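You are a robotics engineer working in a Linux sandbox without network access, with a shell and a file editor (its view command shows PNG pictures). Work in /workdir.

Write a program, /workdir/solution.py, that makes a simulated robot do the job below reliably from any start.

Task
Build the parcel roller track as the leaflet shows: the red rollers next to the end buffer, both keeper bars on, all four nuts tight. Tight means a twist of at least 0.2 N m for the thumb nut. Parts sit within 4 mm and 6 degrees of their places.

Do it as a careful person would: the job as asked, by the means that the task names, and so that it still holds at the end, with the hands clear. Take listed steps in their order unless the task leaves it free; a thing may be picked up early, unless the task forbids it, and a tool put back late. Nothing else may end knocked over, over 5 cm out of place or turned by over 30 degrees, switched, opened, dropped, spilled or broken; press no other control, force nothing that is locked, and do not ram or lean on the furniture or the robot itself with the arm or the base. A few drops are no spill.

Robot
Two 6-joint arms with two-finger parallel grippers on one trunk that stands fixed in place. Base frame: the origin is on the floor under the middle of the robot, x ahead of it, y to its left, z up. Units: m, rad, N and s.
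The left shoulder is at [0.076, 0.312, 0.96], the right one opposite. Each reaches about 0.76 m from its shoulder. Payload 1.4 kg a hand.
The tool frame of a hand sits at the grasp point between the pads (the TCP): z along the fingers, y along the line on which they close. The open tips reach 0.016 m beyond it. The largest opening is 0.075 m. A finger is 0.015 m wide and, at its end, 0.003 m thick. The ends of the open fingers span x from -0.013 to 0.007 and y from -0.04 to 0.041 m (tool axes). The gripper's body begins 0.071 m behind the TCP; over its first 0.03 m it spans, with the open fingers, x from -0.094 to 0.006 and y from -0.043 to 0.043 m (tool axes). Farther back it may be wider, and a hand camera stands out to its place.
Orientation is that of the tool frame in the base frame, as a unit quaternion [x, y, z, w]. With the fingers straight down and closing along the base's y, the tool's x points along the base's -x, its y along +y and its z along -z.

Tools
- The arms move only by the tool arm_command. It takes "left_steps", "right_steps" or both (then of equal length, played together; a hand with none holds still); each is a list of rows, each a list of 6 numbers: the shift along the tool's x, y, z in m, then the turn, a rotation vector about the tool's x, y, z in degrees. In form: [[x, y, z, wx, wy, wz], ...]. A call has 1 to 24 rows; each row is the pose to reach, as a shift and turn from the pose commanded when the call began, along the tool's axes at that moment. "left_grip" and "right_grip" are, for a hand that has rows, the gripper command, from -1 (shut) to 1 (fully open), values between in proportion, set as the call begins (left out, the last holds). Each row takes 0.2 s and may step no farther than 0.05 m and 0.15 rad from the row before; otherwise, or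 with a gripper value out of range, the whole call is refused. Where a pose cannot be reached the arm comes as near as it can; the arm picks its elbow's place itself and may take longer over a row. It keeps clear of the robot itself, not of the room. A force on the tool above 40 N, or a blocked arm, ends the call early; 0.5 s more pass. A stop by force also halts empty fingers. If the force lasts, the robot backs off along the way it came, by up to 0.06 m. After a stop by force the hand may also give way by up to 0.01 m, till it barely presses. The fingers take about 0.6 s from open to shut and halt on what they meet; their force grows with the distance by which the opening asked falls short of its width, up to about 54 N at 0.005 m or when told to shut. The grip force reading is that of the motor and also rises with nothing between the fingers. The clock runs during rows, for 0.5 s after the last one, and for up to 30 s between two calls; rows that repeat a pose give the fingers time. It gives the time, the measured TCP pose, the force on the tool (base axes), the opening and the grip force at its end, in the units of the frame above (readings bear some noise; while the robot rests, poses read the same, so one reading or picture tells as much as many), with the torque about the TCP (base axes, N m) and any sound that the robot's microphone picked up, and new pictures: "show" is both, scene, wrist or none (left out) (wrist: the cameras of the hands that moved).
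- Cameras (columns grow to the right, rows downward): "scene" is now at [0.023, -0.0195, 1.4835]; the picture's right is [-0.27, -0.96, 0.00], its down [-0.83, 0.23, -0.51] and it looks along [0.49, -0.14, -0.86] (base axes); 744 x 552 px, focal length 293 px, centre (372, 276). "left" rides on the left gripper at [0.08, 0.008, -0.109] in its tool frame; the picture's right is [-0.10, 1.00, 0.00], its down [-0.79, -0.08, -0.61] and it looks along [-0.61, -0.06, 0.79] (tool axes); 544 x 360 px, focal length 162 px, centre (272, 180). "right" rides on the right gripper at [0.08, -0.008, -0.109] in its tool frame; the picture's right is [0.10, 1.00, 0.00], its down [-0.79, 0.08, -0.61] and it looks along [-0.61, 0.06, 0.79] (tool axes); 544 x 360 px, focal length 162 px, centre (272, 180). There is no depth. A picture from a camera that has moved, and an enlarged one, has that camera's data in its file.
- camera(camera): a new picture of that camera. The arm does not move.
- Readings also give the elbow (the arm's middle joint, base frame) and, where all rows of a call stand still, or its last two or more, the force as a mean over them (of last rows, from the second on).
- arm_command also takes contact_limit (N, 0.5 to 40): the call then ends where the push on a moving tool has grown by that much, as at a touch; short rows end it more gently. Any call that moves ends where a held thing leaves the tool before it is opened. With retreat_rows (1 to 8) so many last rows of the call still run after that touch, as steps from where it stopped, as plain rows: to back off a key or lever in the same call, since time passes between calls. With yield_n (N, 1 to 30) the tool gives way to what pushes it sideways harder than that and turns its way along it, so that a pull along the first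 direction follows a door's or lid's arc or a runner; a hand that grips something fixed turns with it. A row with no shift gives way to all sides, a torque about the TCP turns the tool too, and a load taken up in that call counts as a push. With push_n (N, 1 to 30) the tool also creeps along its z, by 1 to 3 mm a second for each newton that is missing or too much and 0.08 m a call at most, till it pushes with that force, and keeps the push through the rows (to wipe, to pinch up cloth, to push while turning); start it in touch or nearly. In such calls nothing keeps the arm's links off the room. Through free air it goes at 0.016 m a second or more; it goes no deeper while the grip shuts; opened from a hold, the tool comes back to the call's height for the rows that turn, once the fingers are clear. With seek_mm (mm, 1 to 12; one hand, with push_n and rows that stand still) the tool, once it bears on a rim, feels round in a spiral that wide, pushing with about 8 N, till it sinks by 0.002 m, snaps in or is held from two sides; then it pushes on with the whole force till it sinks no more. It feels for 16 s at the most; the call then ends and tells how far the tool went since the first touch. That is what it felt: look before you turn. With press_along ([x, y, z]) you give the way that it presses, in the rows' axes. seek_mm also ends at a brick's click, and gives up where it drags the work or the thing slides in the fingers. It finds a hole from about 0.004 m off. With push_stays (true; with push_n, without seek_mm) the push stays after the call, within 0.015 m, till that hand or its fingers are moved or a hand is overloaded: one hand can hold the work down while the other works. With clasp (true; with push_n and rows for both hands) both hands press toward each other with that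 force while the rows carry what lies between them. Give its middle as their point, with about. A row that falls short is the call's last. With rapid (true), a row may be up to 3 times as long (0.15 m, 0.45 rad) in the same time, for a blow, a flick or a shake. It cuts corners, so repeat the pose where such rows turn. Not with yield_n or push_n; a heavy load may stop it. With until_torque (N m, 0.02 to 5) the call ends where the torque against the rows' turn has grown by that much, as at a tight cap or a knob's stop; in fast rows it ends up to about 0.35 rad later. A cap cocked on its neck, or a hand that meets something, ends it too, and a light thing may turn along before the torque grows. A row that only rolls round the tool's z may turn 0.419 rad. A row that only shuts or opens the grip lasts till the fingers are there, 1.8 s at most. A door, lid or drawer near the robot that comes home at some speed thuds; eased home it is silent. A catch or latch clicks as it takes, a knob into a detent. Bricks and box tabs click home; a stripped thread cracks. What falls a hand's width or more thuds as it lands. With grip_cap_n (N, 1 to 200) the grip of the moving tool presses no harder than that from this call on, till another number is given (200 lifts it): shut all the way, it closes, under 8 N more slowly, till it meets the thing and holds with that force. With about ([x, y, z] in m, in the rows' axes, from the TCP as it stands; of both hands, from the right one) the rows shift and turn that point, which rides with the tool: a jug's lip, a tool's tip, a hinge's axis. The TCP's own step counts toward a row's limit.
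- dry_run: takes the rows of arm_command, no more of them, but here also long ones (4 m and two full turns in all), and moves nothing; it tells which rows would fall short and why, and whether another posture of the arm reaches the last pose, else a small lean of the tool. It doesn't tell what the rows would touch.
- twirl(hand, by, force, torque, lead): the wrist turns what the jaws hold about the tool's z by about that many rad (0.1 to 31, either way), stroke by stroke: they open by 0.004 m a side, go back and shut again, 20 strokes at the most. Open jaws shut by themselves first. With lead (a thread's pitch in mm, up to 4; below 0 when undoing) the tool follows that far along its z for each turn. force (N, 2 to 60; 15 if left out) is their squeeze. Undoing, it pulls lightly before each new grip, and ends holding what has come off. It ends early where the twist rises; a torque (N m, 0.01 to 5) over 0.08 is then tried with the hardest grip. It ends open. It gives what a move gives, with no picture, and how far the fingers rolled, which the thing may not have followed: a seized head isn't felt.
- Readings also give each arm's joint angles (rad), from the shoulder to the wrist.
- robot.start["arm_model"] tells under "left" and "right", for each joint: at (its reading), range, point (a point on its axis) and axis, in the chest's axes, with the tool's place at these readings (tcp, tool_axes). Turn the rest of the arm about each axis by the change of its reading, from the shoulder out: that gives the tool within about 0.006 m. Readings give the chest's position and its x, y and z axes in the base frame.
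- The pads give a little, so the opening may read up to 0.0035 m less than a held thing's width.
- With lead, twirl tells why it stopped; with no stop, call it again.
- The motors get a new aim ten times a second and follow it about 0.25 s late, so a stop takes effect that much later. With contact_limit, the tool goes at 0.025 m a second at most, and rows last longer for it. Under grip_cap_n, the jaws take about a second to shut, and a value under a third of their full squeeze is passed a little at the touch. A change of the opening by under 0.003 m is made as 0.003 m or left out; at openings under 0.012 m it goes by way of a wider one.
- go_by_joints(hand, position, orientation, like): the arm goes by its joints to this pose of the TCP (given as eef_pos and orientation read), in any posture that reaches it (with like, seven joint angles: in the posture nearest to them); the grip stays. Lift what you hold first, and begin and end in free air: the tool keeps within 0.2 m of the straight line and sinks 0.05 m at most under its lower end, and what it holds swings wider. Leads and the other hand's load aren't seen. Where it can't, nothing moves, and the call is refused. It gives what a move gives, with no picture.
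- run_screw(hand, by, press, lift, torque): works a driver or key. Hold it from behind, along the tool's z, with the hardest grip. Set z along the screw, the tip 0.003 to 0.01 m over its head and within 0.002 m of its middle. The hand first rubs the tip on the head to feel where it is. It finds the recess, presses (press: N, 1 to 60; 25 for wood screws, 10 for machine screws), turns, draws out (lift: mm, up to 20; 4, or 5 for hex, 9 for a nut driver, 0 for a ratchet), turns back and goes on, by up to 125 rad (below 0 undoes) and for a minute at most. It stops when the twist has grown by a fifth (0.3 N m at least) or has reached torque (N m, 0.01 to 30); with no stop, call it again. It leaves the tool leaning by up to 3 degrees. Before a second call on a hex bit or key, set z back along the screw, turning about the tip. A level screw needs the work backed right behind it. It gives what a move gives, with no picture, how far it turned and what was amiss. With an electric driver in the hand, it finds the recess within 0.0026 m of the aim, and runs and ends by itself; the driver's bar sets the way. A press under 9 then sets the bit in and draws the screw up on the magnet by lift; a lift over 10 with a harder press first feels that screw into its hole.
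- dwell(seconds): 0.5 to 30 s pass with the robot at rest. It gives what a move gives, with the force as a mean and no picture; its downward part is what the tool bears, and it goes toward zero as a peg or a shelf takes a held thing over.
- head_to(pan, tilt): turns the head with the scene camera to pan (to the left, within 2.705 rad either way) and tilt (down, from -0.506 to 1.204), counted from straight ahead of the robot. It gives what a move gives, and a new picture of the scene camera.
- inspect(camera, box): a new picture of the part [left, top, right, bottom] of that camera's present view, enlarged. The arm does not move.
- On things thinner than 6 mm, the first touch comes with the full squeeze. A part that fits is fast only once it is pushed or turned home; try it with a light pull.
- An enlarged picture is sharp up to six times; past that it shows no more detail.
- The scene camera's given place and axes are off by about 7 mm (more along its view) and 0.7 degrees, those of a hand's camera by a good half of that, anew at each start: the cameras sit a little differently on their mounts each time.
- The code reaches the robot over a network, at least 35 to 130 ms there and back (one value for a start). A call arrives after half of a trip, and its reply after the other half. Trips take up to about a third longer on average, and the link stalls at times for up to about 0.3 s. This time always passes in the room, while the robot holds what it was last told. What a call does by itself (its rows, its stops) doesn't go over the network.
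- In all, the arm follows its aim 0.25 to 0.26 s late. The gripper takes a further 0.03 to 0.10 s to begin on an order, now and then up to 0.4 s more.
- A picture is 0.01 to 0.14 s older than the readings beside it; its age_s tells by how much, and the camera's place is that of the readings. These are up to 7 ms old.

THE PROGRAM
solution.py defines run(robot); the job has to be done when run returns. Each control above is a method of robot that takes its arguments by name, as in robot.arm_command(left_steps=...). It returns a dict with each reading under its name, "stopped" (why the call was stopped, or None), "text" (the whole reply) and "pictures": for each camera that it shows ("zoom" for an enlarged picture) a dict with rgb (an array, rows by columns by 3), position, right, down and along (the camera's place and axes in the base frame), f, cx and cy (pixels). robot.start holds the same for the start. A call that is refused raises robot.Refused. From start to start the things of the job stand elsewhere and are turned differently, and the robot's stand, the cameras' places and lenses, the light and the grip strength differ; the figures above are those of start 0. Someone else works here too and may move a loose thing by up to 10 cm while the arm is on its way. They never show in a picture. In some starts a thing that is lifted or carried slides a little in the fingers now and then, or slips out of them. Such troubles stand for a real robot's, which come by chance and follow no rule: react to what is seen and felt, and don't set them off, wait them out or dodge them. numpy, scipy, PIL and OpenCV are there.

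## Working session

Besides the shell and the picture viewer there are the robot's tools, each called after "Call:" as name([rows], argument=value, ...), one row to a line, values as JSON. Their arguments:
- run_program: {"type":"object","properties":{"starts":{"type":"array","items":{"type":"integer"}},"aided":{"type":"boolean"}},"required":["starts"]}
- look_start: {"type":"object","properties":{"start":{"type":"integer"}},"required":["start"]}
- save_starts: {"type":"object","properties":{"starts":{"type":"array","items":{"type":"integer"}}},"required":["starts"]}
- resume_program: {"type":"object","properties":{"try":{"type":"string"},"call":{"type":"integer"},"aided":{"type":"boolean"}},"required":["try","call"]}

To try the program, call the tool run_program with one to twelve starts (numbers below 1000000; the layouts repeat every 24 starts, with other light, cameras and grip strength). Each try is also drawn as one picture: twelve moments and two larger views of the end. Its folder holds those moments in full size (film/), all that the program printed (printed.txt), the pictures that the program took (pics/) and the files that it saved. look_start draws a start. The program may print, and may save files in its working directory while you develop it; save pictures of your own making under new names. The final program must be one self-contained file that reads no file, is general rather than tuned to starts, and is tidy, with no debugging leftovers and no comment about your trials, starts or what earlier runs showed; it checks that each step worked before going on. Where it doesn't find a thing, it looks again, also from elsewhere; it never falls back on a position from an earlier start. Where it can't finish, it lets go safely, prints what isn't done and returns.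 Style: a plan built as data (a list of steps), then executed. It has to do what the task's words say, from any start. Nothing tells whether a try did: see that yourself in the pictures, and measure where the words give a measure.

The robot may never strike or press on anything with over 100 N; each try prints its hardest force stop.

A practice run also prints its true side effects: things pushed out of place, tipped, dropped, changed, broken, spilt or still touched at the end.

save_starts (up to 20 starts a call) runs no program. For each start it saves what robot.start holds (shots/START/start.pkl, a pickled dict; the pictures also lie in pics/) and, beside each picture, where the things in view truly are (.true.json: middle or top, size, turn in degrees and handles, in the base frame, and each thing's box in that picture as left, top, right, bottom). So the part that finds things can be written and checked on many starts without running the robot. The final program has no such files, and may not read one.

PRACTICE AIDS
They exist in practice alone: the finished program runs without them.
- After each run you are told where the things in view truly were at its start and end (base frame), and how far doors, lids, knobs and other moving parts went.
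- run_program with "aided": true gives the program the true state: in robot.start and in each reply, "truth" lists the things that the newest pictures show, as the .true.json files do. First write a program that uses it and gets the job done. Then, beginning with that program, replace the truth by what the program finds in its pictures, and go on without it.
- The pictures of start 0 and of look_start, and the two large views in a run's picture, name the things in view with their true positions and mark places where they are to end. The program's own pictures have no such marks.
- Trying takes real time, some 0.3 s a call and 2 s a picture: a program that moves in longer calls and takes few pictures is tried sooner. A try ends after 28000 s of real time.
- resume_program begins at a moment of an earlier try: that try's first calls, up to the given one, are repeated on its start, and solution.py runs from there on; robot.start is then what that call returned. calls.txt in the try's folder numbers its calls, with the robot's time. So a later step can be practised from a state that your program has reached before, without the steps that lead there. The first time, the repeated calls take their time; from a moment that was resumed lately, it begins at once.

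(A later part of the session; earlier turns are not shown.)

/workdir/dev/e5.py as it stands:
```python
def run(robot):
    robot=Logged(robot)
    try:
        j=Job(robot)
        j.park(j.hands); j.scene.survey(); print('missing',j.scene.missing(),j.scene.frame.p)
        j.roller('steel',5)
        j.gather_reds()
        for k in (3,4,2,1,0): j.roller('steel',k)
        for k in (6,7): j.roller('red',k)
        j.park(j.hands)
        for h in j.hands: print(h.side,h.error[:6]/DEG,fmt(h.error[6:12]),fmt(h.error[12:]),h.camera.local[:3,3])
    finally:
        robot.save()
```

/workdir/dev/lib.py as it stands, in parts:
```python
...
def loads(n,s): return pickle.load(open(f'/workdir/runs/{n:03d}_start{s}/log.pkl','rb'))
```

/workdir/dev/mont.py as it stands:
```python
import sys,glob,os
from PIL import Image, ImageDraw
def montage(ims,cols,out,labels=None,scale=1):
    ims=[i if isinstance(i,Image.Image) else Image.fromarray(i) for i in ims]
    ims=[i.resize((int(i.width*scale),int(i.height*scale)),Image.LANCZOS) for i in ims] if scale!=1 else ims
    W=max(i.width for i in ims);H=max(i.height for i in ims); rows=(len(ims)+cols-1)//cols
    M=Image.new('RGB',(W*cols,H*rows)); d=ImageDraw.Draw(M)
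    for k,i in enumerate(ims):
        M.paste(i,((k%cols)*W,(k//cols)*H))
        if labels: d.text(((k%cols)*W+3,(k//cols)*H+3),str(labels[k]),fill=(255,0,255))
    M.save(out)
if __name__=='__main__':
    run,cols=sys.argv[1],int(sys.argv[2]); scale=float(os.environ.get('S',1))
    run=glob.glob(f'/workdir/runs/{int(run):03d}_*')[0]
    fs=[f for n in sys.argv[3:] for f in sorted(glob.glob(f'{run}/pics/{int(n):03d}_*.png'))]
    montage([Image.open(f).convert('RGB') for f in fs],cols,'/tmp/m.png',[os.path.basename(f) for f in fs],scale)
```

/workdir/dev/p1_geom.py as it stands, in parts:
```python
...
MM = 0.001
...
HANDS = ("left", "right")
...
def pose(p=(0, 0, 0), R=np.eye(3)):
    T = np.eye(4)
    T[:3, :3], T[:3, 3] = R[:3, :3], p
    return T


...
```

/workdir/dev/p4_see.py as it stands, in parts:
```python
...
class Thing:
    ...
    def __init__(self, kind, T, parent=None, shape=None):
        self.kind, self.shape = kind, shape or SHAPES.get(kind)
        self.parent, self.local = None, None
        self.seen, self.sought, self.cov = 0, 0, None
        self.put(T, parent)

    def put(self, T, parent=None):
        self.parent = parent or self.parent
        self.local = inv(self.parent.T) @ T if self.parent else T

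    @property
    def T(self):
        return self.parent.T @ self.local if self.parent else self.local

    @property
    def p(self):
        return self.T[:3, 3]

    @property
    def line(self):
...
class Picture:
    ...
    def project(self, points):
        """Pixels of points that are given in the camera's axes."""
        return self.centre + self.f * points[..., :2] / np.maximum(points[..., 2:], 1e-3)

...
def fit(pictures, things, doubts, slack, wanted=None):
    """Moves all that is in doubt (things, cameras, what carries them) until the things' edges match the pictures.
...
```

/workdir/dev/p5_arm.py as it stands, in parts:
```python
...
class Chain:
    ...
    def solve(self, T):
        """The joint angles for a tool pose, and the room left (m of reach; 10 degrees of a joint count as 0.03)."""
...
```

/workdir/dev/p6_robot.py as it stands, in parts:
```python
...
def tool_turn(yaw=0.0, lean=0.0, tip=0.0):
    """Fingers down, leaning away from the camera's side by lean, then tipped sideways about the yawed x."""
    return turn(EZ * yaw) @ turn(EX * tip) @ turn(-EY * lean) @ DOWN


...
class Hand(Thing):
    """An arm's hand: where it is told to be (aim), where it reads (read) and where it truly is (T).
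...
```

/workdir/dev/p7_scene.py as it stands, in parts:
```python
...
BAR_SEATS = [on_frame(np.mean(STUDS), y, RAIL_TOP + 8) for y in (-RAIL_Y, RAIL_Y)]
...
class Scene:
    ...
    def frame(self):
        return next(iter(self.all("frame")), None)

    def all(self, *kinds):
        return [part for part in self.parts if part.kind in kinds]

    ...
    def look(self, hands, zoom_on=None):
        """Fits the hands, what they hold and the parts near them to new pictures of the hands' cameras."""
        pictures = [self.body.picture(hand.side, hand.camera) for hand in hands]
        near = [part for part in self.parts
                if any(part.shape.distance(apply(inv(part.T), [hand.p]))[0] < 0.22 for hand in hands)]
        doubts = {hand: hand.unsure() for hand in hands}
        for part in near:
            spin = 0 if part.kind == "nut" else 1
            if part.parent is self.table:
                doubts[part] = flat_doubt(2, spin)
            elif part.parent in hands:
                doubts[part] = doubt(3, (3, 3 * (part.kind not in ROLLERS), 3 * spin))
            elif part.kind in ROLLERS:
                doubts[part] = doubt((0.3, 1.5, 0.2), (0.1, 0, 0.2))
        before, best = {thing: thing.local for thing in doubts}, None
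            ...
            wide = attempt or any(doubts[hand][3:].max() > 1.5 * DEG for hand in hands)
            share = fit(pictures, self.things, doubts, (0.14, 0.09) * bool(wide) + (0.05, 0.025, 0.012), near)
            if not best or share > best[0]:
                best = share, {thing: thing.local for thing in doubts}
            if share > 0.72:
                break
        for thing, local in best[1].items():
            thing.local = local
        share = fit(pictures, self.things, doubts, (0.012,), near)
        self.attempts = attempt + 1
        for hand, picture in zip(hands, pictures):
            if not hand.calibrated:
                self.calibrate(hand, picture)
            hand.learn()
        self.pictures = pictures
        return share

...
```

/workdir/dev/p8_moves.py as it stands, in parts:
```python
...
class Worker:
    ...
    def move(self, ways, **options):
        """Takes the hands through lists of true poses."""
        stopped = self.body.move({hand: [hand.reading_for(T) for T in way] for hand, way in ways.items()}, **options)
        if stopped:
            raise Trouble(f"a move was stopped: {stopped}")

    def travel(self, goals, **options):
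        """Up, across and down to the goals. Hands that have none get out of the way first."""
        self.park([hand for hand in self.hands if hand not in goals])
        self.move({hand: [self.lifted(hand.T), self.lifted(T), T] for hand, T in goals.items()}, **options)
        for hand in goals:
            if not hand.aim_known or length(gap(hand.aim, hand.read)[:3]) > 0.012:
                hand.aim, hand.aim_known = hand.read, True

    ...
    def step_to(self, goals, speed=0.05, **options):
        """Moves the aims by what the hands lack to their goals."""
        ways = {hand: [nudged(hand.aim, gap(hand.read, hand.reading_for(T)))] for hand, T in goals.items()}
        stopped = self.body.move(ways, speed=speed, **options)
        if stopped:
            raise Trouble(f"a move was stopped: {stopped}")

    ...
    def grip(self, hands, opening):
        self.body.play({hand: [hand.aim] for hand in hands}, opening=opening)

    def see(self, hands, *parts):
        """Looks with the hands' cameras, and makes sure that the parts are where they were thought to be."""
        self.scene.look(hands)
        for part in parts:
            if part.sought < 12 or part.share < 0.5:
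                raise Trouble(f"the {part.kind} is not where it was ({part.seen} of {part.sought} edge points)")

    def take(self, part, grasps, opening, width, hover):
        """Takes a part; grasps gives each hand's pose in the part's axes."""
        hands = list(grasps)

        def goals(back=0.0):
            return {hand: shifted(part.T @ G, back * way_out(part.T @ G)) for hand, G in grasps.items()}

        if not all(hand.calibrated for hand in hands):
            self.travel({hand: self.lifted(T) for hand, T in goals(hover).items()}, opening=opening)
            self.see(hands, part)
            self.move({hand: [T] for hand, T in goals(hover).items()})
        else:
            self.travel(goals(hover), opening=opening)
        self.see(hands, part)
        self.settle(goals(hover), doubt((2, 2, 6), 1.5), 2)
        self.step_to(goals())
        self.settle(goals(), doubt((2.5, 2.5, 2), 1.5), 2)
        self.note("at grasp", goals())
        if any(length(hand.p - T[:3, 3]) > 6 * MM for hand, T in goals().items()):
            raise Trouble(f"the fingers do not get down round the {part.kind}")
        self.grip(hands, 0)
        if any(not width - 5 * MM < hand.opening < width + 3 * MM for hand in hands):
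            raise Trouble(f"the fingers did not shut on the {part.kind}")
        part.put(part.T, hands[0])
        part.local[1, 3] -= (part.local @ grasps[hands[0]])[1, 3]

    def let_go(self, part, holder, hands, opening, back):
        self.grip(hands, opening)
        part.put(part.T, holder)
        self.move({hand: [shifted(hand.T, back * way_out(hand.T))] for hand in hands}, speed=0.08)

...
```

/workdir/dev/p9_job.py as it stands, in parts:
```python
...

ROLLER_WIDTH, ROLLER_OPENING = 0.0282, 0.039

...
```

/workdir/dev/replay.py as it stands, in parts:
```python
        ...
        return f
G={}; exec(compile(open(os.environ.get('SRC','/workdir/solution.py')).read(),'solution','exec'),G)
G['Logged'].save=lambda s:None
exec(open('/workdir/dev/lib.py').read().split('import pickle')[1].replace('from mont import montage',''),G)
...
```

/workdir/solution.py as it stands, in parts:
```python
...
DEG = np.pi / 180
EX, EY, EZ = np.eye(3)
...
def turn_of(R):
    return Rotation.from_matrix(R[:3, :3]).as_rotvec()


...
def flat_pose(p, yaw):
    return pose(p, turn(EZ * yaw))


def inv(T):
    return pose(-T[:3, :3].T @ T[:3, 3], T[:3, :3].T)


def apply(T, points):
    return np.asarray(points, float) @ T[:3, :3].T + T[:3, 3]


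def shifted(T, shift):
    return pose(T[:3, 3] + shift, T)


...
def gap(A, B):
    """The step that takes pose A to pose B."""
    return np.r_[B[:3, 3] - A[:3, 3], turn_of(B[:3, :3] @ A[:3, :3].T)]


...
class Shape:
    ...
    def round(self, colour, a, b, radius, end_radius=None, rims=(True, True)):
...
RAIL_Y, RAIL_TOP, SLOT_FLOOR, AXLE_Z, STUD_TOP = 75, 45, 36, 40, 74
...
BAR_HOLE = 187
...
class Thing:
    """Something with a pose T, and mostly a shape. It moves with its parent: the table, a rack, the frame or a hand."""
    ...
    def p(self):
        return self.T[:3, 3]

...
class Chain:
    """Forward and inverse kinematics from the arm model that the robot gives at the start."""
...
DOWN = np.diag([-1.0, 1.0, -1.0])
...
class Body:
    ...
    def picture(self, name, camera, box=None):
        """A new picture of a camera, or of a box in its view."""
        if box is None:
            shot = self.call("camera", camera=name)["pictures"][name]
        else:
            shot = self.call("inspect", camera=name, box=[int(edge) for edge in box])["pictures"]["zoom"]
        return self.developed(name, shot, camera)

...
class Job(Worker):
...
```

View /workdir/runs/009_start0/film.png

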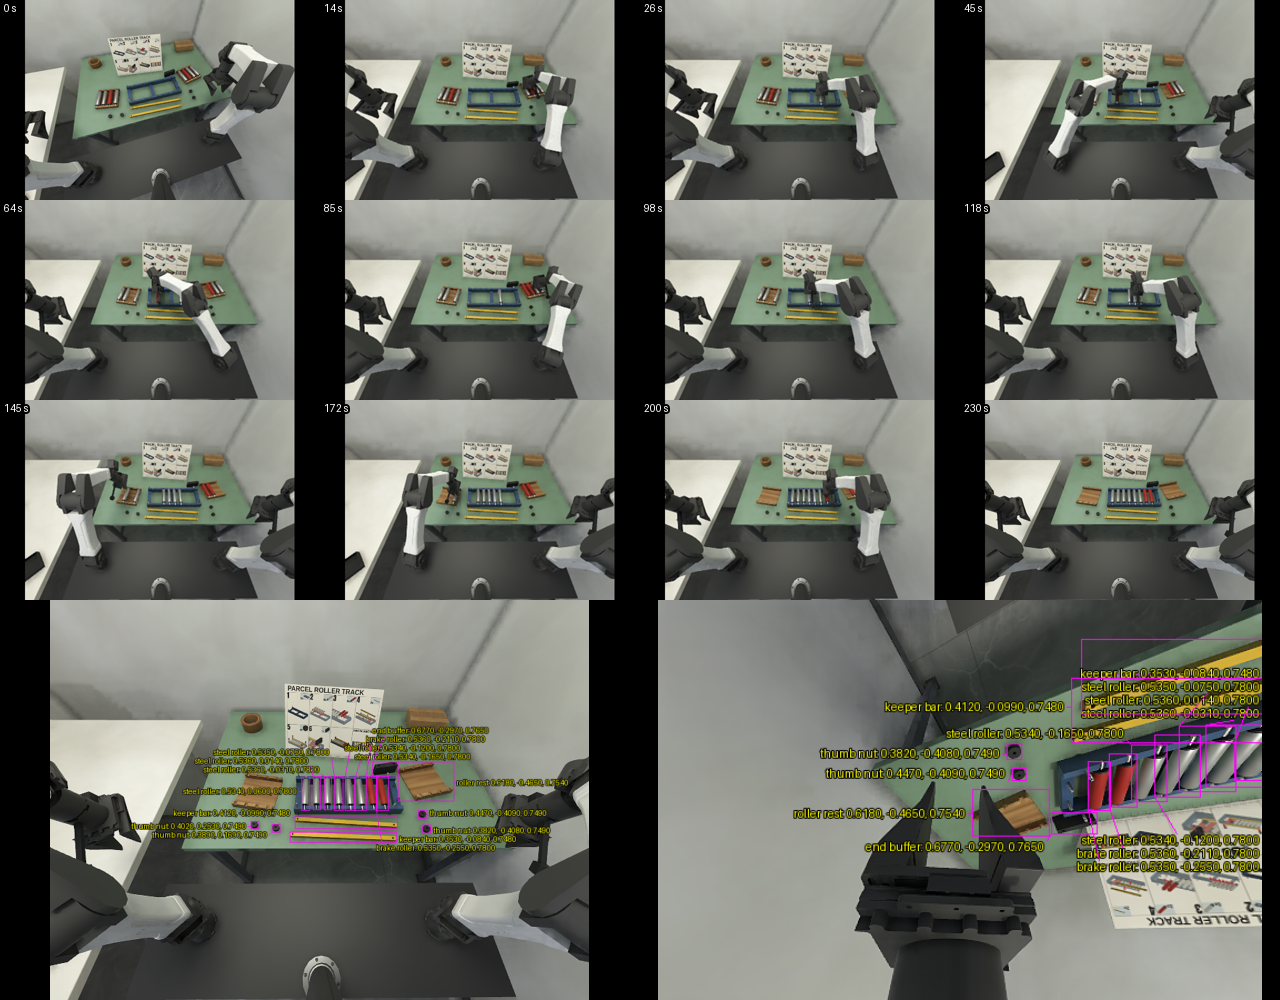

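```bash
cd /workdir/runs && cat 009_start0/printed.txt | cut -c1-170 | head -70; tail -5 009_start0/calls.txt | cut -c1-200; tail -5 009_start2/calls.txt | cut -c1-200
```

```text
missing [] [ 0.5437 -0.1136  0.7393]
move right steel [ 0.6208 -0.4033  0.764 ] ease -0.79
  15 at grasp r off  -0.7  -0.5  -0.9   0.1   0.1  -0.1 | lag   0.6   1.3   2.3  -0.1  -0.4  -0.1 F [ 3.2 -1.1 -1.1] open 0.0391
  in hand  -4.5  -1.2   0.1   0.4  -0.4  -0.0 0.8783783783783784 0.9087656529516994
  24 over slot r off   0.3   0.9  -0.4   0.0  -0.5  -0.1 | lag  -4.9  -1.1  -4.4  -0.4   0.9  -0.2 F [ 1.9  0.  -0.8] open 0.0271
  25 in slot r off   1.5  -0.3   0.1   0.1  -0.4   0.2 | lag  -3.5  -1.5  -1.2  -0.3   0.5  -0.1 F [ 0.3 -0.3  0.7] open 0.0271
  seated   0.1  -1.5  -0.1   0.0  -0.0   0.1 0.7622377622377622
relay left red [0.5645 0.2377 0.764 ] ease -1.20 -0.1265
  40 at grasp l off  -1.5  -1.4   0.6   0.1  -0.0  -0.3 | lag   1.1   0.2   2.7   0.1  -0.3  -0.1 F [-0.3  0.1  1.9] open 0.0391
  in hand  -3.7  -3.5   1.9   0.0  -1.1  -0.4 0.7831325301204819 0.8414872798434442
  50 over slot l off  -0.3  -0.9  -1.6   0.1  -0.1  -0.2 | lag  -4.9   3.4  -7.3   0.8   1.0  -0.1 F [-2.   0.6 -1.2] open 0.0267
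  51 in slot l off   1.1  -1.2   4.8  -0.0  -0.2   0.0 | lag  -3.8   2.3   0.5   0.8   0.8  -0.1 F [-1.5  0.5  1.5] open 0.0267
  seated   0.0  -0.7  -0.0   0.0  -0.0   0.0 0.9078014184397163
move right red [0.5427 0.0106 0.7793] ease -0.60
  66 at grasp r off   0.0   0.4   1.1   0.1  -0.0  -0.0 | lag  -0.4   1.4   3.9   0.3  -0.1   0.3 F [ 0.5 -0.1 -0.1] open 0.0391
  in hand  -3.1  -1.0  -0.9  -0.2  -0.1  -0.3 0.8461538461538461 0.703125
  77 over slot r off   1.0  -0.6  -1.7   0.1  -0.2  -0.1 | lag  -6.0   0.7  -7.6   0.4   1.2   0.0 F [-7.2  1.8 -0.3] open 0.0271
  78 in slot r off   2.0  -0.3   2.4  -0.2  -0.3  -0.1 | lag  -4.1   0.4  -2.1   0.2   0.9  -0.1 F [ 3.3 -1.2  1.7] open 0.0271
  seated   0.0   2.7  -0.1  -0.0  -0.0  -0.1 0.910958904109589
move right steel [ 0.6407 -0.4921  0.7641] ease -0.95
  86 at grasp r off  -0.5   0.5  -1.9   0.2   0.1   0.1 | lag   0.6  -1.5   3.9  -0.5  -0.3   0.2 F [-1.6  1.   0. ] open 0.0391
  in hand  -2.8  -0.6   0.9   0.8  -0.2   0.7 0.7445255474452555 0.8591836734693877
  95 over slot r off  -0.5   0.1  -1.8  -0.1  -0.3  -0.2 | lag  -4.3  -1.6  -4.0  -0.5   1.0   0.0 F [-4.1 -3.5 -0.7] open 0.0271
  96 in slot r off   1.9  -0.1   2.7   0.3  -0.9  -0.4 | lag  -2.5  -1.8   1.9  -0.2   0.1  -0.4 F [-0.6 -0.9 -1.1] open 0.0271
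  seated  -0.1  -0.4  -0.0   0.0  -0.0   0.0 0.8633093525179856
move right steel [ 0.6511 -0.5361  0.7641] ease -2.30
  105 at grasp r off   2.3   2.3  -0.7   0.3   0.2  -0.0 | lag   2.3  -0.3   3.6   0.1  -0.3  -0.3 F [-5.7  2.6  1.3] open 0.0391
  in hand   1.0  -0.2   0.6   0.1  -0.9   0.2 0.6583333333333333 0.8343434343434344
  114 over slot r off   0.8  -0.5  -1.0   0.1  -0.1  -0.1 | lag  -5.1   0.1  -4.9  -0.5   1.4   0.3 F [ 1.8  0.8 -1.3] open 0.0271
  115 in slot r off   0.4   1.3  -1.2   0.3  -0.3  -0.1 | lag  -4.8   1.3  -3.0  -0.2   1.1   0.2 F [0.8 0.2 0.6] open 0.0273
  seated  -0.1  -1.7  -0.0   0.0  -0.0   0.0 0.8416666666666667
move left steel [0.5799 0.325  0.764 ] ease -0.88
  129 at grasp l off  -1.3   1.4  -1.0  -0.0   0.2  -0.1 | lag   0.5   2.6   2.7   0.1  -0.1   0.4 F [1.1 0.4 0.6] open 0.0386
  in hand  -1.3  -3.3   0.9  -0.4  -1.3  -0.6 0.7735849056603774 0.8165548098434005
  138 over slot l off  -0.2   0.6  -0.2   0.4   0.4   0.1 | lag  -5.2   5.5  -8.3   1.3   1.9  -0.2 F [-4.3  4.9 -0.4] open 0.0267
  139 in slot l off   2.9  -0.7   6.2  -0.2  -1.0   0.4 | lag  -2.4   5.1   0.9   1.2   1.0   0.2 F [-4.6  2.2  1.6] open 0.0267
  seated  -0.0   0.8   0.0  -0.0  -0.0  -0.0 0.5961538461538461
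move left steel [0.5718 0.2797 0.764 ] ease -0.60
  149 at grasp l off  -0.9   1.3  -2.6   0.1   0.2  -0.0 | lag  -0.5   0.4  -1.7   0.3   0.2  -0.2 F [-0.5  0.3 -0.3] open 0.0386
  in hand  -5.7  -3.0  -0.9  -0.6  -0.4  -1.0 0.7152317880794702 0.7641509433962265
  160 over slot l off   0.0  -0.1  -2.2   0.3   0.1  -0.0 | lag  -5.7   3.1  -9.3   1.0   1.3  -0.0 F [-1.6  1.3 -1.8] open 0.0269
  161 in slot l off   2.8  -0.3   3.4  -0.2  -0.4   0.2 | lag  -2.9   3.0  -2.8   0.8   0.9   0.2 F [ 1.3 -0.1 -0.6] open 0.0271
  seated   0.1   0.7  -0.0   0.0   0.0   0.0 0.7034482758620689
move left steel [0.5562 0.1906 0.7646] ease -0.20
  170 at grasp l off   0.5  -0.4   0.3   0.1   0.1   0.0 | lag   0.8  -1.0   3.5   0.3  -0.4   0.1 F [-0.7 -0.9  0.5] open 0.0391
  in hand  -1.8  -3.5  -0.2   0.1  -0.7  -0.3 0.8095238095238095 0.691131498470948
  178 over slot l off   0.4  -0.8  -1.0  -0.0  -0.6  -0.1 | lag  -2.1   0.7  -3.6   0.2   0.4  -0.1 F [ 0.1  0.9 -1.3] open 0.0267
  178 in slot l off   1.1  -1.6   2.0  -0.4  -0.6  -0.1 | lag  -1.0  -0.9   1.5  -0.1  -0.1  -0.2 F [ 2.1 -0.5 -0.2] open 0.0267
  seated  -0.1  -1.4  -0.0   0.0   0.0  -0.1 0.5928571428571429
move right red [ 0.6173 -0.4046  0.764 ] ease -0.60
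  195 at grasp r off   0.9  -0.0  -0.1  -0.1   0.2   0.2 | lag   1.7  -1.3   4.5  -0.4  -0.2  -0.1 F [ 0.6 -0.9 -0.1] open 0.0393
  in hand  -0.1  -0.2  -0.6   0.3  -0.9   0.5 0.8051948051948052 0.8463476070528967
  203 over slot r off  -0.6  -0.7  -0.8  -0.2  -0.1   0.1 | lag  -5.9  -1.6  -4.7  -0.2   1.1   0.0 F [ 0.2  0.2 -1.4] open 0.0271
  204 in slot r off   1.9   0.2  -0.5  -0.2  -0.3  -0.3 | lag  -4.0  -1.4  -2.1  -0.4   0.8  -0.3 F [-4.5 -1.2  1. ] open 0.0271
  seated   0.2   0.3  -0.0  -0.0   0.0   0.1 0.7083333333333334
move right red [ 0.6289 -0.4497  0.7641] ease -0.60
  216 at grasp r off  -0.3   0.6   0.5   0.1   0.1  -0.0 | lag   1.6  -1.4   6.0   0.0  -0.1  -0.2 F [ 0.4 -0.4  1.1] open 0.0391
  in hand  -1.4  -0.1  -0.3   0.1  -0.7   0.4 0.7350993377483444 0.775811209439528
  223 over slot r off  -1.1   0.7  -1.3  -0.3   0.1   0.0 | lag  -5.2  -0.9  -7.2   0.1   1.6   0.5 F [-3.4 -1.  -0.8] open 0.0271
  224 in slot r off   1.3   0.1   2.4  -0.4  -0.6  -0.2 | lag  -4.0  -0.9  -1.6  -0.3   1.0   0.2 F [ 0.5  0.2 -0.1] open 0.0271
  seated   0.0  -0.4  -0.0   0.0  -0.0   0.0 0.5486111111111112
left [-0.2406  0.6417  1.1175 -0.5414 -0.0651 -2.0328]  19.4  -7.6  -1.9   0.3  -0.8   0.0   1.7  -2.8  -1.6   0.0   0.1  -0.1 [ 0.0823  0.0113 -0.1084]
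right [ 0.6313  0.8365 -0.5132  5.1376  2.0238 -3.6611]  21.9  -1.3   3.0  -0.3  -0.3   0.1   3.2  -1.5   0.2  -0.1   0.0   0.5 [ 0.0853 -0.007  -0.1081]
169 224.1 s arm_command
170 225.0 s arm_command
171 226.2 s arm_command
172 226.2 s camera
173 229.6 s arm_command
159 255.3 s arm_command
160 256.2 s arm_command
161 257.4 s arm_command
162 257.5 s camera
163 264.5 s arm_command
```

```bash
cd /workdir/dev && cp ../solution.py old/sol009.py && cat > x0.py <<'EOF'


# ---- development aids
import pickle as _pk, base64 as _b64, zlib as _z
np.set_printoptions(precision=4,suppress=True,linewidth=170)
RESUME=None
class Logged:
    def __init__(s,robot):
        s._r=robot; s.start=robot.start; s.Refused=robot.Refused; s.log=[]; s.state=None; s.base=0
        if RESUME:
            s.state=_pk.loads(_z.decompress(_b64.b64decode(RESUME))); s.now=robot.start; s.start=s.state['start']; s.base=s.state['call']
    def __getattr__(s,name):
        def f(**k):
            r=getattr(s._r,name)(**k); s.log.append(dict(name=name,args=k,reply=r)); return r
        return f
    def save(s): _pk.dump(dict(start=s._r.start,log=s.log),open('log.pkl','wb'))
def light(r):
    r=dict(r); r['pictures']={k:{a:b for a,b in v.items() if a!='rgb'} for k,v in r.get('pictures',{}).items()}; return r
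def plain(o): return {k:v for k,v in vars(o).items() if isinstance(v,(np.ndarray,int,float,bool,str,np.number,np.bool_))}
def state_of(j):
    r=j.body.robot; s=j.scene; nodes=[s.table]+j.hands+s.parts
    return dict(start=light(r.start),call=r.base+len(r.log),reply=light(j.body.reply),greens=j.body.greens,hands=[(plain(h),h.camera.local,[f.local for f in h.fingers]) for h in j.hands],
        scene=plain(s),job=plain(j),table=s.table.local,eye=s.eye.local,parts=[(p.kind,nodes.index(p.parent),p.local,{j.hands.index(h):G for h,G in getattr(p,'grips',{}).items()}) for p in s.parts])
def mark(j,name):
    st=state_of(j); _pk.dump(st,open(f"state_{st['call']}.pkl",'wb')); print('MARK',name,'call',st['call'])
def make(robot):
    j=Job(robot); st=robot.state
    if st:
        s=j.scene; j.body.greens=st['greens']; j.body.reply=st['reply']; vars(s).update(st['scene']); vars(j).update(st['job']); s.table.local=st['table']; s.eye=Thing('camera',st['eye'])
        for h,(v,c,fs) in zip(j.hands,st['hands']):
            vars(h).update(v); h.camera.local=c
            for f,l in zip(h.fingers,fs): f.local=l
        s.parts=[Thing(p[0],np.eye(4)) for p in st['parts']]; nodes=[s.table]+j.hands+s.parts
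        for t,(k,i,l,g) in zip(s.parts,st['parts']): t.parent,t.local,t.grips=nodes[i],l,{j.hands[h]:G for h,G in g.items()}
    return j
U=np.r_[[1000]*3,[180/np.pi]*3]
def fmt(g): return ' '.join('%5.1f'%v for v in g*U[:len(g)])
EOF
cat > mk.sh <<'EOF'
#!/bin/bash
# mk.sh [experiment.py [state.pkl]]: builds ../solution.py
cd /workdir/dev
if [ -n "$1" ]; then cat p[0-9]*.py x0.py $1 > ../solution.py; else cat p[0-9]*.py > ../solution.py; fi
if [ -n "$2" ]; then python3 -c "
import base64,zlib
print('RESUME=%r'%base64.b64encode(zlib.compress(open('$2','rb').read())).decode())" >> ../solution.py; fi
python3 -c "import ast;ast.parse(open('/workdir/solution.py').read())"
mkdir -p builds; cp ../solution.py builds/after_$(ls ../runs | cut -c1-3 | sort | tail -1).py
EOF
sed -i 's/j=Job(robot)/j=make(robot)/; s/^        j.park(j.hands)$/        j.park(j.hands); mark(j,"rollers")/' e5.py && ./mk.sh e5.py && for s in 0 2; do python3 replay.py 9 $s | tail -3; mv /tmp/state_*.pkl /workdir/runs/009_start$s/ 2>/dev/null || { mkdir -p st; mv /tmp/state_*.pkl st/; }; done; ls /workdir/runs/009_start*/ st 2>/dev/null
python3 - <<'EOF'
from lib import *
L=loads(9,0); c=Chain(L['start'],'left'); print(c.low/DEG,c.high/DEG)
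EOF
```

```text
MARK rollers call 173
left [-0.1892  0.7354  0.936  -0.4341 -0.0543 -1.9767]  18.9  -7.0  -2.0   0.3  -0.8   0.0  -0.3  -2.8  -1.5   0.0   0.1  -0.1 [ 0.0823  0.0113 -0.1084]
right [ 0.6491  0.8812 -0.5758  5.1619  2.0181 -3.6629]  21.9  -1.6   3.1  -0.3  -0.3   0.1   4.2  -1.5   0.2  -0.1   0.0   0.5 [ 0.0854 -0.0069 -0.1081]
MARK rollers call 163
left [-0.283   1.1979  1.054   2.2827 -2.3659  2.0968]   5.6  13.7   2.7   0.4  -1.1   0.0   2.3  -2.2  -0.8  -0.0  -0.2  -0.4 [ 0.081   0.0072 -0.1061]
right [-0.4048  0.1552  0.3409 -3.5473 -0.8164  1.45  ] -29.4   7.9   8.3  -0.2   0.1  -0.1   4.6   2.1  -0.2   0.1  -0.0   0.2 [ 0.0823 -0.0079 -0.1099]
/workdir/runs/009_start0/:
calls.txt
film
film.png
log.pkl
pics
printed.txt
solution.py
state_173.pkl

/workdir/runs/009_start2/:
calls.txt
film
film.png
log.pkl
pics
printed.txt
solution.py
state_163.pkl
[-148.0002  -88.        2.0002  -88.        2.0002 -118.0001] [173.     118.0001 175.0002  88.     178.0002 118.0001]
```

```bash
cd /workdir/dev && cat > t_b.py <<'EOF'
from lib import *
L=loads(9,0); st=L['start']; hs=[Hand(st,s) for s in HANDS]
def xmax(h,y,R,z,need=0.015):
    xs=np.arange(0.40,0.70,0.002); ok=[x for x in xs if h.chain.solve(pose((x,y,z),R))[1]>need]
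    return max(ok) if ok else 0
for fy in (0,-0.1,-0.2):
    print('frame y',fy)
    for h,uh in zip(hs,(-201,173)):
        for off in (11,52):
            y=fy-(uh+off*h.outward)*MM
            for cam in (1,-1):
                print('  ',h.side,'off',off,'y %.3f'%y,'cam','out' if cam>0 else 'in ',' '.join('%d:%.3f'%(le,xmax(h,y,tool_turn(-cam*h.outward*np.pi/2,le*DEG),0.74+0.074+0.025)) for le in (-30,-20,-10,0,10,20,30,37)))
print('nut: contiguous yaw range per lean')
h=hs[0]
for y in (0.2,0.1,0.0):
    for x in (0.42,0.5,0.54,0.57,0.61):
        out=[]
        for le in (0,10,20,30,37):
            ys=np.arange(-180,180,4); ok=np.array([h.chain.solve(pose((x,y,0.74+0.09),tool_turn(a*DEG,le*DEG)))[1]>0.012 for a in ys])
            runs=''.join('1' if o else ' ' for o in ok).split(); out.append('%d:%d'%(le,4*max(map(len,runs),default=0)))
        print(y,x,out)
EOF
python3 t_b.py
```

```text
frame y 0
   left off 11 y 0.190 cam out -30:0.492 -20:0.516 -10:0.530 0:0.542 10:0.552 20:0.560 30:0.568 37:0.570
   left off 11 y 0.190 cam in  -30:0.574 -20:0.572 -10:0.568 0:0.562 10:0.552 20:0.542 30:0.520 37:0.000
   left off 52 y 0.149 cam out -30:0.452 -20:0.492 -10:0.510 0:0.526 10:0.542 20:0.554 30:0.564 37:0.570
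   left off 52 y 0.149 cam in  -30:0.576 -20:0.572 -10:0.564 0:0.554 10:0.542 20:0.526 30:0.000 37:0.000
   right off 11 y -0.162 cam out -30:0.466 -20:0.500 -10:0.516 0:0.532 10:0.546 20:0.556 30:0.566 37:0.570
   right off 11 y -0.162 cam in  -30:0.576 -20:0.572 -10:0.566 0:0.558 10:0.546 20:0.532 30:0.000 37:0.000
   right off 52 y -0.121 cam out -30:0.420 -20:0.468 -10:0.494 0:0.514 10:0.532 20:0.546 30:0.560 37:0.568
   right off 52 y -0.121 cam in  -30:0.576 -20:0.570 -10:0.560 0:0.548 10:0.532 20:0.000 30:0.000 37:0.000
frame y -0.1
   left off 11 y 0.090 cam out -30:0.000 -20:0.440 -10:0.474 0:0.498 10:0.518 20:0.536 30:0.552 37:0.562
   left off 11 y 0.090 cam in  -30:0.574 -20:0.566 -10:0.552 0:0.538 10:0.000 20:0.000 30:0.000 37:0.000
   left off 52 y 0.049 cam out -30:0.000 -20:0.000 -10:0.442 0:0.472 10:0.498 20:0.520 30:0.540 37:0.554
   left off 52 y 0.049 cam in  -30:0.568 -20:0.556 -10:0.540 0:0.000 10:0.000 20:0.000 30:0.000 37:0.000
   right off 11 y -0.262 cam out -30:0.536 -20:0.546 -10:0.554 0:0.560 10:0.564 20:0.566 30:0.566 37:0.564
   right off 11 y -0.262 cam in  -30:0.560 -20:0.564 -10:0.566 0:0.566 10:0.564 20:0.558 30:0.552 37:0.544
   right off 52 y -0.221 cam out -30:0.514 -20:0.530 -10:0.542 0:0.550 10:0.558 20:0.564 30:0.568 37:0.568
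   right off 52 y -0.221 cam in  -30:0.570 -20:0.570 -10:0.568 0:0.564 10:0.558 20:0.550 30:0.538 37:0.518
frame y -0.2
   left off 11 y -0.010 cam out -30:0.000 -20:0.000 -10:0.000 0:0.422 10:0.458 20:0.488 30:0.516 37:0.532
   left off 11 y -0.010 cam in  -30:0.000 -20:0.000 -10:0.000 0:0.000 10:0.000 20:0.000 30:0.000 37:0.000
   left off 52 y -0.051 cam out -30:0.000 -20:0.000 -10:0.000 0:0.000 10:0.422 20:0.460 30:0.494 37:0.514
   left off 52 y -0.051 cam in  -30:0.000 -20:0.000 -10:0.000 0:0.000 10:0.000 20:0.000 30:0.000 37:0.000
   right off 11 y -0.362 cam out -30:0.566 -20:0.568 -10:0.568 0:0.566 10:0.562 20:0.554 30:0.546 37:0.530
   right off 11 y -0.362 cam in  -30:0.524 -20:0.536 -10:0.546 0:0.554 10:0.560 20:0.564 30:0.566 37:0.568
   right off 52 y -0.321 cam out -30:0.556 -20:0.562 -10:0.564 0:0.566 10:0.564 20:0.562 30:0.556 37:0.550
   right off 52 y -0.321 cam in  -30:0.542 -20:0.550 -10:0.558 0:0.562 10:0.564 20:0.564 30:0.564 37:0.560
nut: contiguous yaw range per lean
0.2 0.42 ['0:240', '10:232', '20:220', '30:212', '37:200']
0.2 0.5 ['0:236', '10:232', '20:220', '30:212', '37:204']
0.2 0.54 ['0:56', '10:228', '20:220', '30:200', '37:188']
0.2 0.57 ['0:16', '10:0', '20:152', '30:164', '37:164']
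0.2 0.61 ['0:0', '10:0', '20:0', '30:112', '37:128']
0.1 0.42 ['0:240', '10:232', '20:220', '30:212', '37:200']
0.1 0.5 ['0:68', '10:228', '20:220', '30:204', '37:196']
0.1 0.54 ['0:16', '10:0', '20:152', '30:160', '37:164']
0.1 0.57 ['0:0', '10:0', '20:56', '30:128', '37:136']
0.1 0.61 ['0:0', '10:0', '20:0', '30:60', '37:100']
0.0 0.42 ['0:108', '10:228', '20:220', '30:212', '37:204']
0.0 0.5 ['0:0', '10:0', '20:120', '30:144', '37:152']
0.0 0.54 ['0:0', '10:0', '20:0', '30:100', '37:116']
0.0 0.57 ['0:0', '10:0', '20:0', '30:40', '37:88']
0.0 0.61 ['0:0', '10:0', '20:0', '30:0', '37:0']
```

```bash
cd /workdir/dev && python3 - <<'EOF'
import re
s=open('p4_see.py').read()
s=s.replace("self.parent, self.local = None, None\n","self.parent, self.local, self.grips = None, None, {}\n")
s=s.replace('''    @property
    def share(self):''','''    def hold(self, hands):
        """Notes the poses of the hands that grip it, in its own axes."""
        self.grips = {hand: inv(self.T) @ hand.T for hand in hands}

    def follow(self):
        """Takes the pose that agrees best with where the hands that grip it are now."""
        marks = 0.01 * np.vstack([np.eye(3), -np.eye(3)])
        own = np.vstack([apply(G, marks) for G in self.grips.values()])
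        now = np.vstack([apply(hand.T, marks) for hand in self.grips])
        R = Rotation.align_vectors(now - now.mean(0), own - own.mean(0))[0].as_matrix()
        self.put(pose(now.mean(0) - R @ own.mean(0), R))

    @property
    def share(self):''')
open('p4_see.py','w').write(s)

s=open('p7_scene.py').read()
s=s.replace('''        pictures = [self.body.picture(hand.side, hand.camera) for hand in hands]
        near =''','''        pictures = [self.body.picture(hand.side, hand.camera) for hand in hands]
        held = [part for part in self.parts if part.grips]
        for part in held:
            part.follow()
        near =''')
s=s.replace('''        share = fit(pictures, self.things, doubts, (0.012,), near)
''','''        for hand, picture in zip(hands, pictures[:] if zoom_on else []):
            centre, half = picture.project(apply(inv(hand.camera.T), zoom_on[hand])), picture.size / 6
            centre = np.clip(centre, half, picture.size - half)
            pictures.append(self.body.picture(hand.side, hand.camera, np.r_[centre - half, centre + half]))
        share = fit(pictures, self.things, doubts, (0.012, 0.006) if zoom_on else (0.012,), near)
''')
s=s.replace('''        self.pictures = pictures
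''','''        for part in held:
            part.hold(part.grips)
        self.pictures = pictures
''')
open('p7_scene.py','w').write(s)

s=open('p8_moves.py').read()
s=s.replace('''    def see(self, hands, *parts):''','''    def see(self, hands, *parts, zoom_on=None):''').replace("self.scene.look(hands)","self.scene.look(hands, zoom_on)")
s=s.replace('''        part.put(part.T, hands[0])
        part.local[1, 3] -= (part.local @ grasps[hands[0]])[1, 3]
''','''        part.put(part.T, hands[0])
        part.hold(hands)
        for hand, G in part.grips.items():
            G[:3, 3] += G[:3, 1] * (G[:3, 1] @ (grasps[hand] - G)[:3, 3])
        part.follow()
''')
s=s.replace('''        self.grip(hands, opening)
        part.put(part.T, holder)
''','''        part.follow()
        part.put(part.T, holder)
        part.hold([])
        self.grip(hands, opening)
''')
open('p8_moves.py','w').write(s)
EOF
cat >> p9_job.py <<'EOF'

    def bar_grasps(self, bar, places):
        """The easiest grasps by a bar's two holes that also serve at the places: (ease, grasps), or None."""
        grasps, total = {}, 0
        for hand in self.hands:
            end = hand.outward * np.sign(bar.T[1, 0])
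            options = []
            for lean in (0, 10, 20, 25, 30, 35):
                G = pose(np.array([end * (BAR_HOLE + lean / 8), 0, 12]) * MM, tool_turn(np.pi * (end > 0), lean * DEG))
                eases = [self.ease(hand, T @ G, BAR_OPENING, [bar]) for T in [bar.T] + places]
                if None not in eases:
                    options.append((sum(eases) - abs(lean - 15) / 30, G))
            if not options:
                return None
            ease, grasps[hand] = max(options, key=lambda option: option[0])
            total += ease
        return total, grasps

    def same_way(self, bar, T):
        """The pose T, turned end for end if the bar lies the other way round."""
        return T @ flat_pose((0, 0, 0), np.pi * (bar.T[:3, 0] @ T[:3, 0] < 0))
EOF
sed -i 's/^ROLLER_WIDTH, ROLLER_OPENING = 0.0282, 0.039/&\nBAR_WIDTH, BAR_OPENING = 0.016, 0.027/' p9_job.py
cat > e6.py <<'EOF'
def run(robot):
    robot=Logged(robot)
    try:
        j=make(robot); s=j.scene; frame=s.frame; hands=j.hands
        bar=max(s.all('bar'),key=lambda b:b.p[0])
        seat=min(BAR_SEATS,key=lambda S:(frame.T@S)[0,3]); seat=inv(frame.T)@j.same_way(bar,frame.T@seat)
        ease,grasps=j.bar_grasps(bar,[frame.T@seat]); print('ease',ease,[fmt(np.r_[G[:3,3],turn_of(G@DOWN)]) for G in grasps.values()])
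        j.take(bar,grasps,BAR_OPENING,BAR_WIDTH,0.03)
        def goal(h): return {hand: shifted(frame.T@seat,EZ*(STUD_TOP-RAIL_TOP+h)*MM)@G for hand,G in bar.grips.items()}
        ends={hand:np.sign(G[0,3]) for hand,G in grasps.items()}
        def studs(): return {hand:apply(frame.T@seat,np.array([e*BAR_HOLE,0,STUD_TOP-RAIL_TOP-8])*MM) for hand,e in ends.items()}
        def tell(t):
            bar.follow()
            print('%5.0f %-10s'%(j.body.reply.get('time',0),t),' | '.join(fmt(apply(bar.T,np.array([e*BAR_HOLE,0,-8])*MM)-studs()[hand]) for hand,e in ends.items()),'roll %.1f'%(np.arcsin(bar.T[2,1])/DEG),' lag',' | '.join(fmt(gap(h.aim,h.read)[:3]) for h in hands),'F',hands[0].force,hands[1].force)
        def look(t):
            tell(t); j.see(hands,bar,frame,zoom_on=studs()); tell('  seen %.2f %.2f'%(bar.share,frame.share))
        j.move({h:[shifted(h.T,0.03*EZ)] for h in hands},speed=0.08); tell('lifted')
        j.travel(goal(16)); look('hover')
        j.step_to(goal(8)); look('8'); mark(j,'over')
        j.step_to(goal(3)); look('3')
        j.step_to(goal(-6)); look('-6')
        mark(j,'pressed')
    finally:
        robot.save()
EOF
./mk.sh e6.py ../runs/009_start0/state_173.pkl; python3 - <<'EOF'
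import sys; sys.path.insert(0,'/workdir/dev')
G={}; exec(open('/workdir/solution.py').read(),G)
class R:
    start={}; Refused=Exception
    def __getattr__(s,n): raise SystemExit('first call '+n)
import os; os.chdir('/tmp'); G['run'](R())
EOF
```

```text
Traceback (most recent call last):
  File "<stdin>", line 6, in <module>
  File "<string>", line 1319, in run
ValueError: matmul: Input operand 1 has a mismatch in its core dimension 0, with gufunc signature (n?,k),(k,m?)->(n?,m?) (size 3 is different from 4)
```

```bash
cd /workdir/dev && sed -i 's/turn_of(G@DOWN)/turn_of(G[:3,:3]@DOWN)/' e6.py && cat > dry.py <<'EOF'
import os
G={}; exec(open('/workdir/solution.py').read(),G)
class R:
    start={}; Refused=Exception
    def __getattr__(s,n): raise SystemExit('first call '+n)
os.chdir('/tmp'); G['run'](R())
EOF
./mk.sh e6.py ../runs/009_start0/state_173.pkl; python3 dry.py
```

```text
ease -3.4870751881319206 ['190.1   0.0  12.0  39.0  -0.0 175.7', '-187.0   0.0  12.0   0.0   0.0   0.0']first call arm_command
```

Call:
resume_program(try="009_start0", call=173)

```text
start 0: the program ran to its end; ended at 249 s after 27 calls; force stops 0; side effects: keeper is still touched; picture: runs/010_start0/film.png
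truly, at the start (base frame, m): steel roller middle [0.572, 0.327, 0.765], turned -100.0 degrees; steel roller middle [0.564, 0.283, 0.765], turned -100.0 degrees; steel roller middle [0.549, 0.194, 0.765], turned -100.0 degrees; steel roller middle [0.611, -0.401, 0.765], turned -77.0 degrees; steel roller middle [0.632, -0.489, 0.765], turned -77.0 degrees; steel roller middle [0.642, -0.533, 0.765], turned -77.0 degrees; brake roller middle [0.556, 0.239, 0.765], turned -100.0 degrees; brake roller middle [0.622, -0.445, 0.765], turned -77.0 degrees; keeper bar middle [0.353, -0.084, 0.748], turned -93.0 degrees; keeper bar middle [0.412, -0.099, 0.748], turned -94.0 degrees; end buffer middle [0.677, -0.297, 0.765], turned -171.0 degrees; thumb nut middle [0.389, 0.169, 0.749], turned -17.0 degrees; thumb nut middle [0.402, 0.253, 0.749], turned -78.0 degrees; thumb nut middle [0.447, -0.409, 0.749], turned -70.0 degrees; thumb nut middle [0.382, -0.408, 0.749], turned -25.0 degrees; pen tray middle [0.02, 0.686, 0.854], turned -44.0 degrees
truly, at the end (base frame, m): steel roller middle [0.536, -0.031, 0.78], turned -90.0 degrees; steel roller middle [0.536, 0.014, 0.78], turned -90.0 degrees; steel roller middle [0.534, 0.06, 0.78], turned -90.0 degrees; steel roller middle [0.534, -0.165, 0.78], turned -90.0 degrees; steel roller middle [0.535, -0.075, 0.78], turned -90.0 degrees; steel roller middle [0.534, -0.12, 0.78], turned -90.0 degrees; brake roller middle [0.536, -0.211, 0.78], turned -90.0 degrees; brake roller middle [0.535, -0.255, 0.78], turned -90.0 degrees; keeper bar middle [0.353, -0.084, 0.748], turned -93.0 degrees; keeper bar middle [0.46, -0.097, 0.815], turned -90.0 degrees; end buffer middle [0.677, -0.297, 0.765], turned -171.0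 degrees; thumb nut middle [0.389, 0.169, 0.749], turned -17.0 degrees; thumb nut middle [0.402, 0.253, 0.749], turned -78.0 degrees; thumb nut middle [0.447, -0.409, 0.749], turned -70.0 degrees; thumb nut middle [0.382, -0.408, 0.749], turned -25.0 degrees; track frame middle [0.535, -0.112, 0.777], turned -90.0 degrees
ease -3.4870751881319206 ['190.1   0.0  12.0  39.0  -0.0 175.7', '-187.0   0.0  12.0   0.0   0.0   0.0']
  237 at grasp l off   0.9   0.0   1.2   0.2   0.1  -0.3 | lag  -2.0   1.1   1.8   0.4  -0.2  -0.3 F [-1.2 -0.1  1. ] open 0.0265
  237 at grasp r off   0.7   0.3   0.7  -0.3   0.1   0.2 | lag   1.1  -1.1   0.7  -0.2  -0.2   0.1 F [-1.7  0.2  1.9] open 0.0271
  239 lifted     -38.7  -2.0 -50.1 | -61.1  -1.3 -47.8 roll 0.6  lag  -3.9  -0.5  -6.2 |  -0.3  -0.6  -3.9 F [-2.1  1.1 -1.6] [ 3.   1.  -2.1]
  241 hover       -3.1   0.6  16.8 |  -0.3   0.6  17.6 roll 0.1  lag  -3.1   0.6   0.8 |  -0.3   0.7   1.6 F [-2.1  0.3 -0.5] [-1.2  0.9 -0.1]
    0   seen 0.76 0.67  -4.3   0.8  17.1 |   0.5   0.8  18.6 roll 0.2  lag  -3.1   0.6   0.8 |  -0.3   0.7   1.6 F [-2.1  0.3 -0.5] [-1.2  0.9 -0.1]
  243 8           -0.9  -0.2   7.4 |  -0.5  -0.2   7.8 roll 0.3  lag  -3.9   0.6   0.2 |  -0.7   0.3   1.3 F [-1.2  0.4 -0.7] [-0.6  0.2  0. ]
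    0   seen 0.79 0.67  -0.9  -0.1   7.6 |  -0.5  -0.1   7.5 roll -0.1  lag  -3.9   0.6   0.2 |  -0.7   0.3   1.3 F [-1.2  0.4 -0.7] [-0.6  0.2  0. ]
MARK over call 190
  245 3            0.2  -0.3   3.8 |  -0.1  -0.3   3.6 roll -0.1  lag  -3.7   0.2   1.0 |  -0.9   0.1   1.9 F [0.2 0.5 0.2] [-1.2  1.   0.7]
    0   seen 0.78 0.67   0.5   0.8   4.4 |  -0.5   0.8   2.8 roll 0.4  lag  -3.7   0.2   1.0 |  -0.9   0.1   1.9 F [0.2 0.5 0.2] [-1.2  1.   0.7]
  248 -6           0.1   0.4  -5.3 |   0.8   0.4  -5.9 roll 0.2  lag  -3.6   0.6   1.7 |   0.1   0.3   2.0 F [ 0.7 -0.9  1. ] [ 0.2  0.2 -0.1]
    0   seen 0.74 0.68   0.0   0.1  -5.6 |   1.0   0.1  -5.8 roll 0.5  lag  -3.6   0.6   1.7 |   0.1   0.3   2.0 F [ 0.7 -0.9  1. ] [ 0.2  0.2 -0.1]
MARK pressed call 200
```

```bash
cd /workdir/dev && ls ../runs/010_start0/ ../runs/010_start0/pics; cat ../runs/010_start0/calls.txt | tail -30 | head -8; sed -i "s/G\['Logged'\].save=lambda s:None/G['Logged'].save=lambda s:None; G['mark']=lambda *a:None/; s#os.environ.get('SRC','/workdir/solution.py')#os.environ.get('SRC') or (f'/workdir/runs/{run:03d}_start{start}/solution.py' if not os.environ.get('NEW') else '/workdir/solution.py')#" replay.py; MAG=1.3 python3 replay.py 10 0 3 4 >/dev/null
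```

```text
../runs/010_start0/:
calls.txt
film
film.png
log.pkl
pics
printed.txt
solution.py
state_190.pkl
state_200.pkl

../runs/010_start0/pics:
204_left.json
204_left.png
205_right.json
205_right.png
212_left.json
212_left.png
213_right.json
213_right.png
214_zoom.json
214_zoom.png
215_zoom.json
215_zoom.png
217_left.json
217_left.png
218_right.json
218_right.png
219_zoom.json
219_zoom.png
220_zoom.json
220_zoom.png
222_left.json
222_left.png
223_right.json
223_right.png
224_zoom.json
224_zoom.png
225_zoom.json
225_zoom.png
227_left.json
227_left.png
228_right.json
228_right.png
229_zoom.json
229_zoom.png
231_zoom.json
231_zoom.png
171 226.2 s arm_command
172 226.2 s camera
173 229.6 s arm_command
174 234.3 s arm_command
175 234.3 s camera
176 234.4 s camera
177 235.9 s arm_command
178 237.1 s arm_command
```

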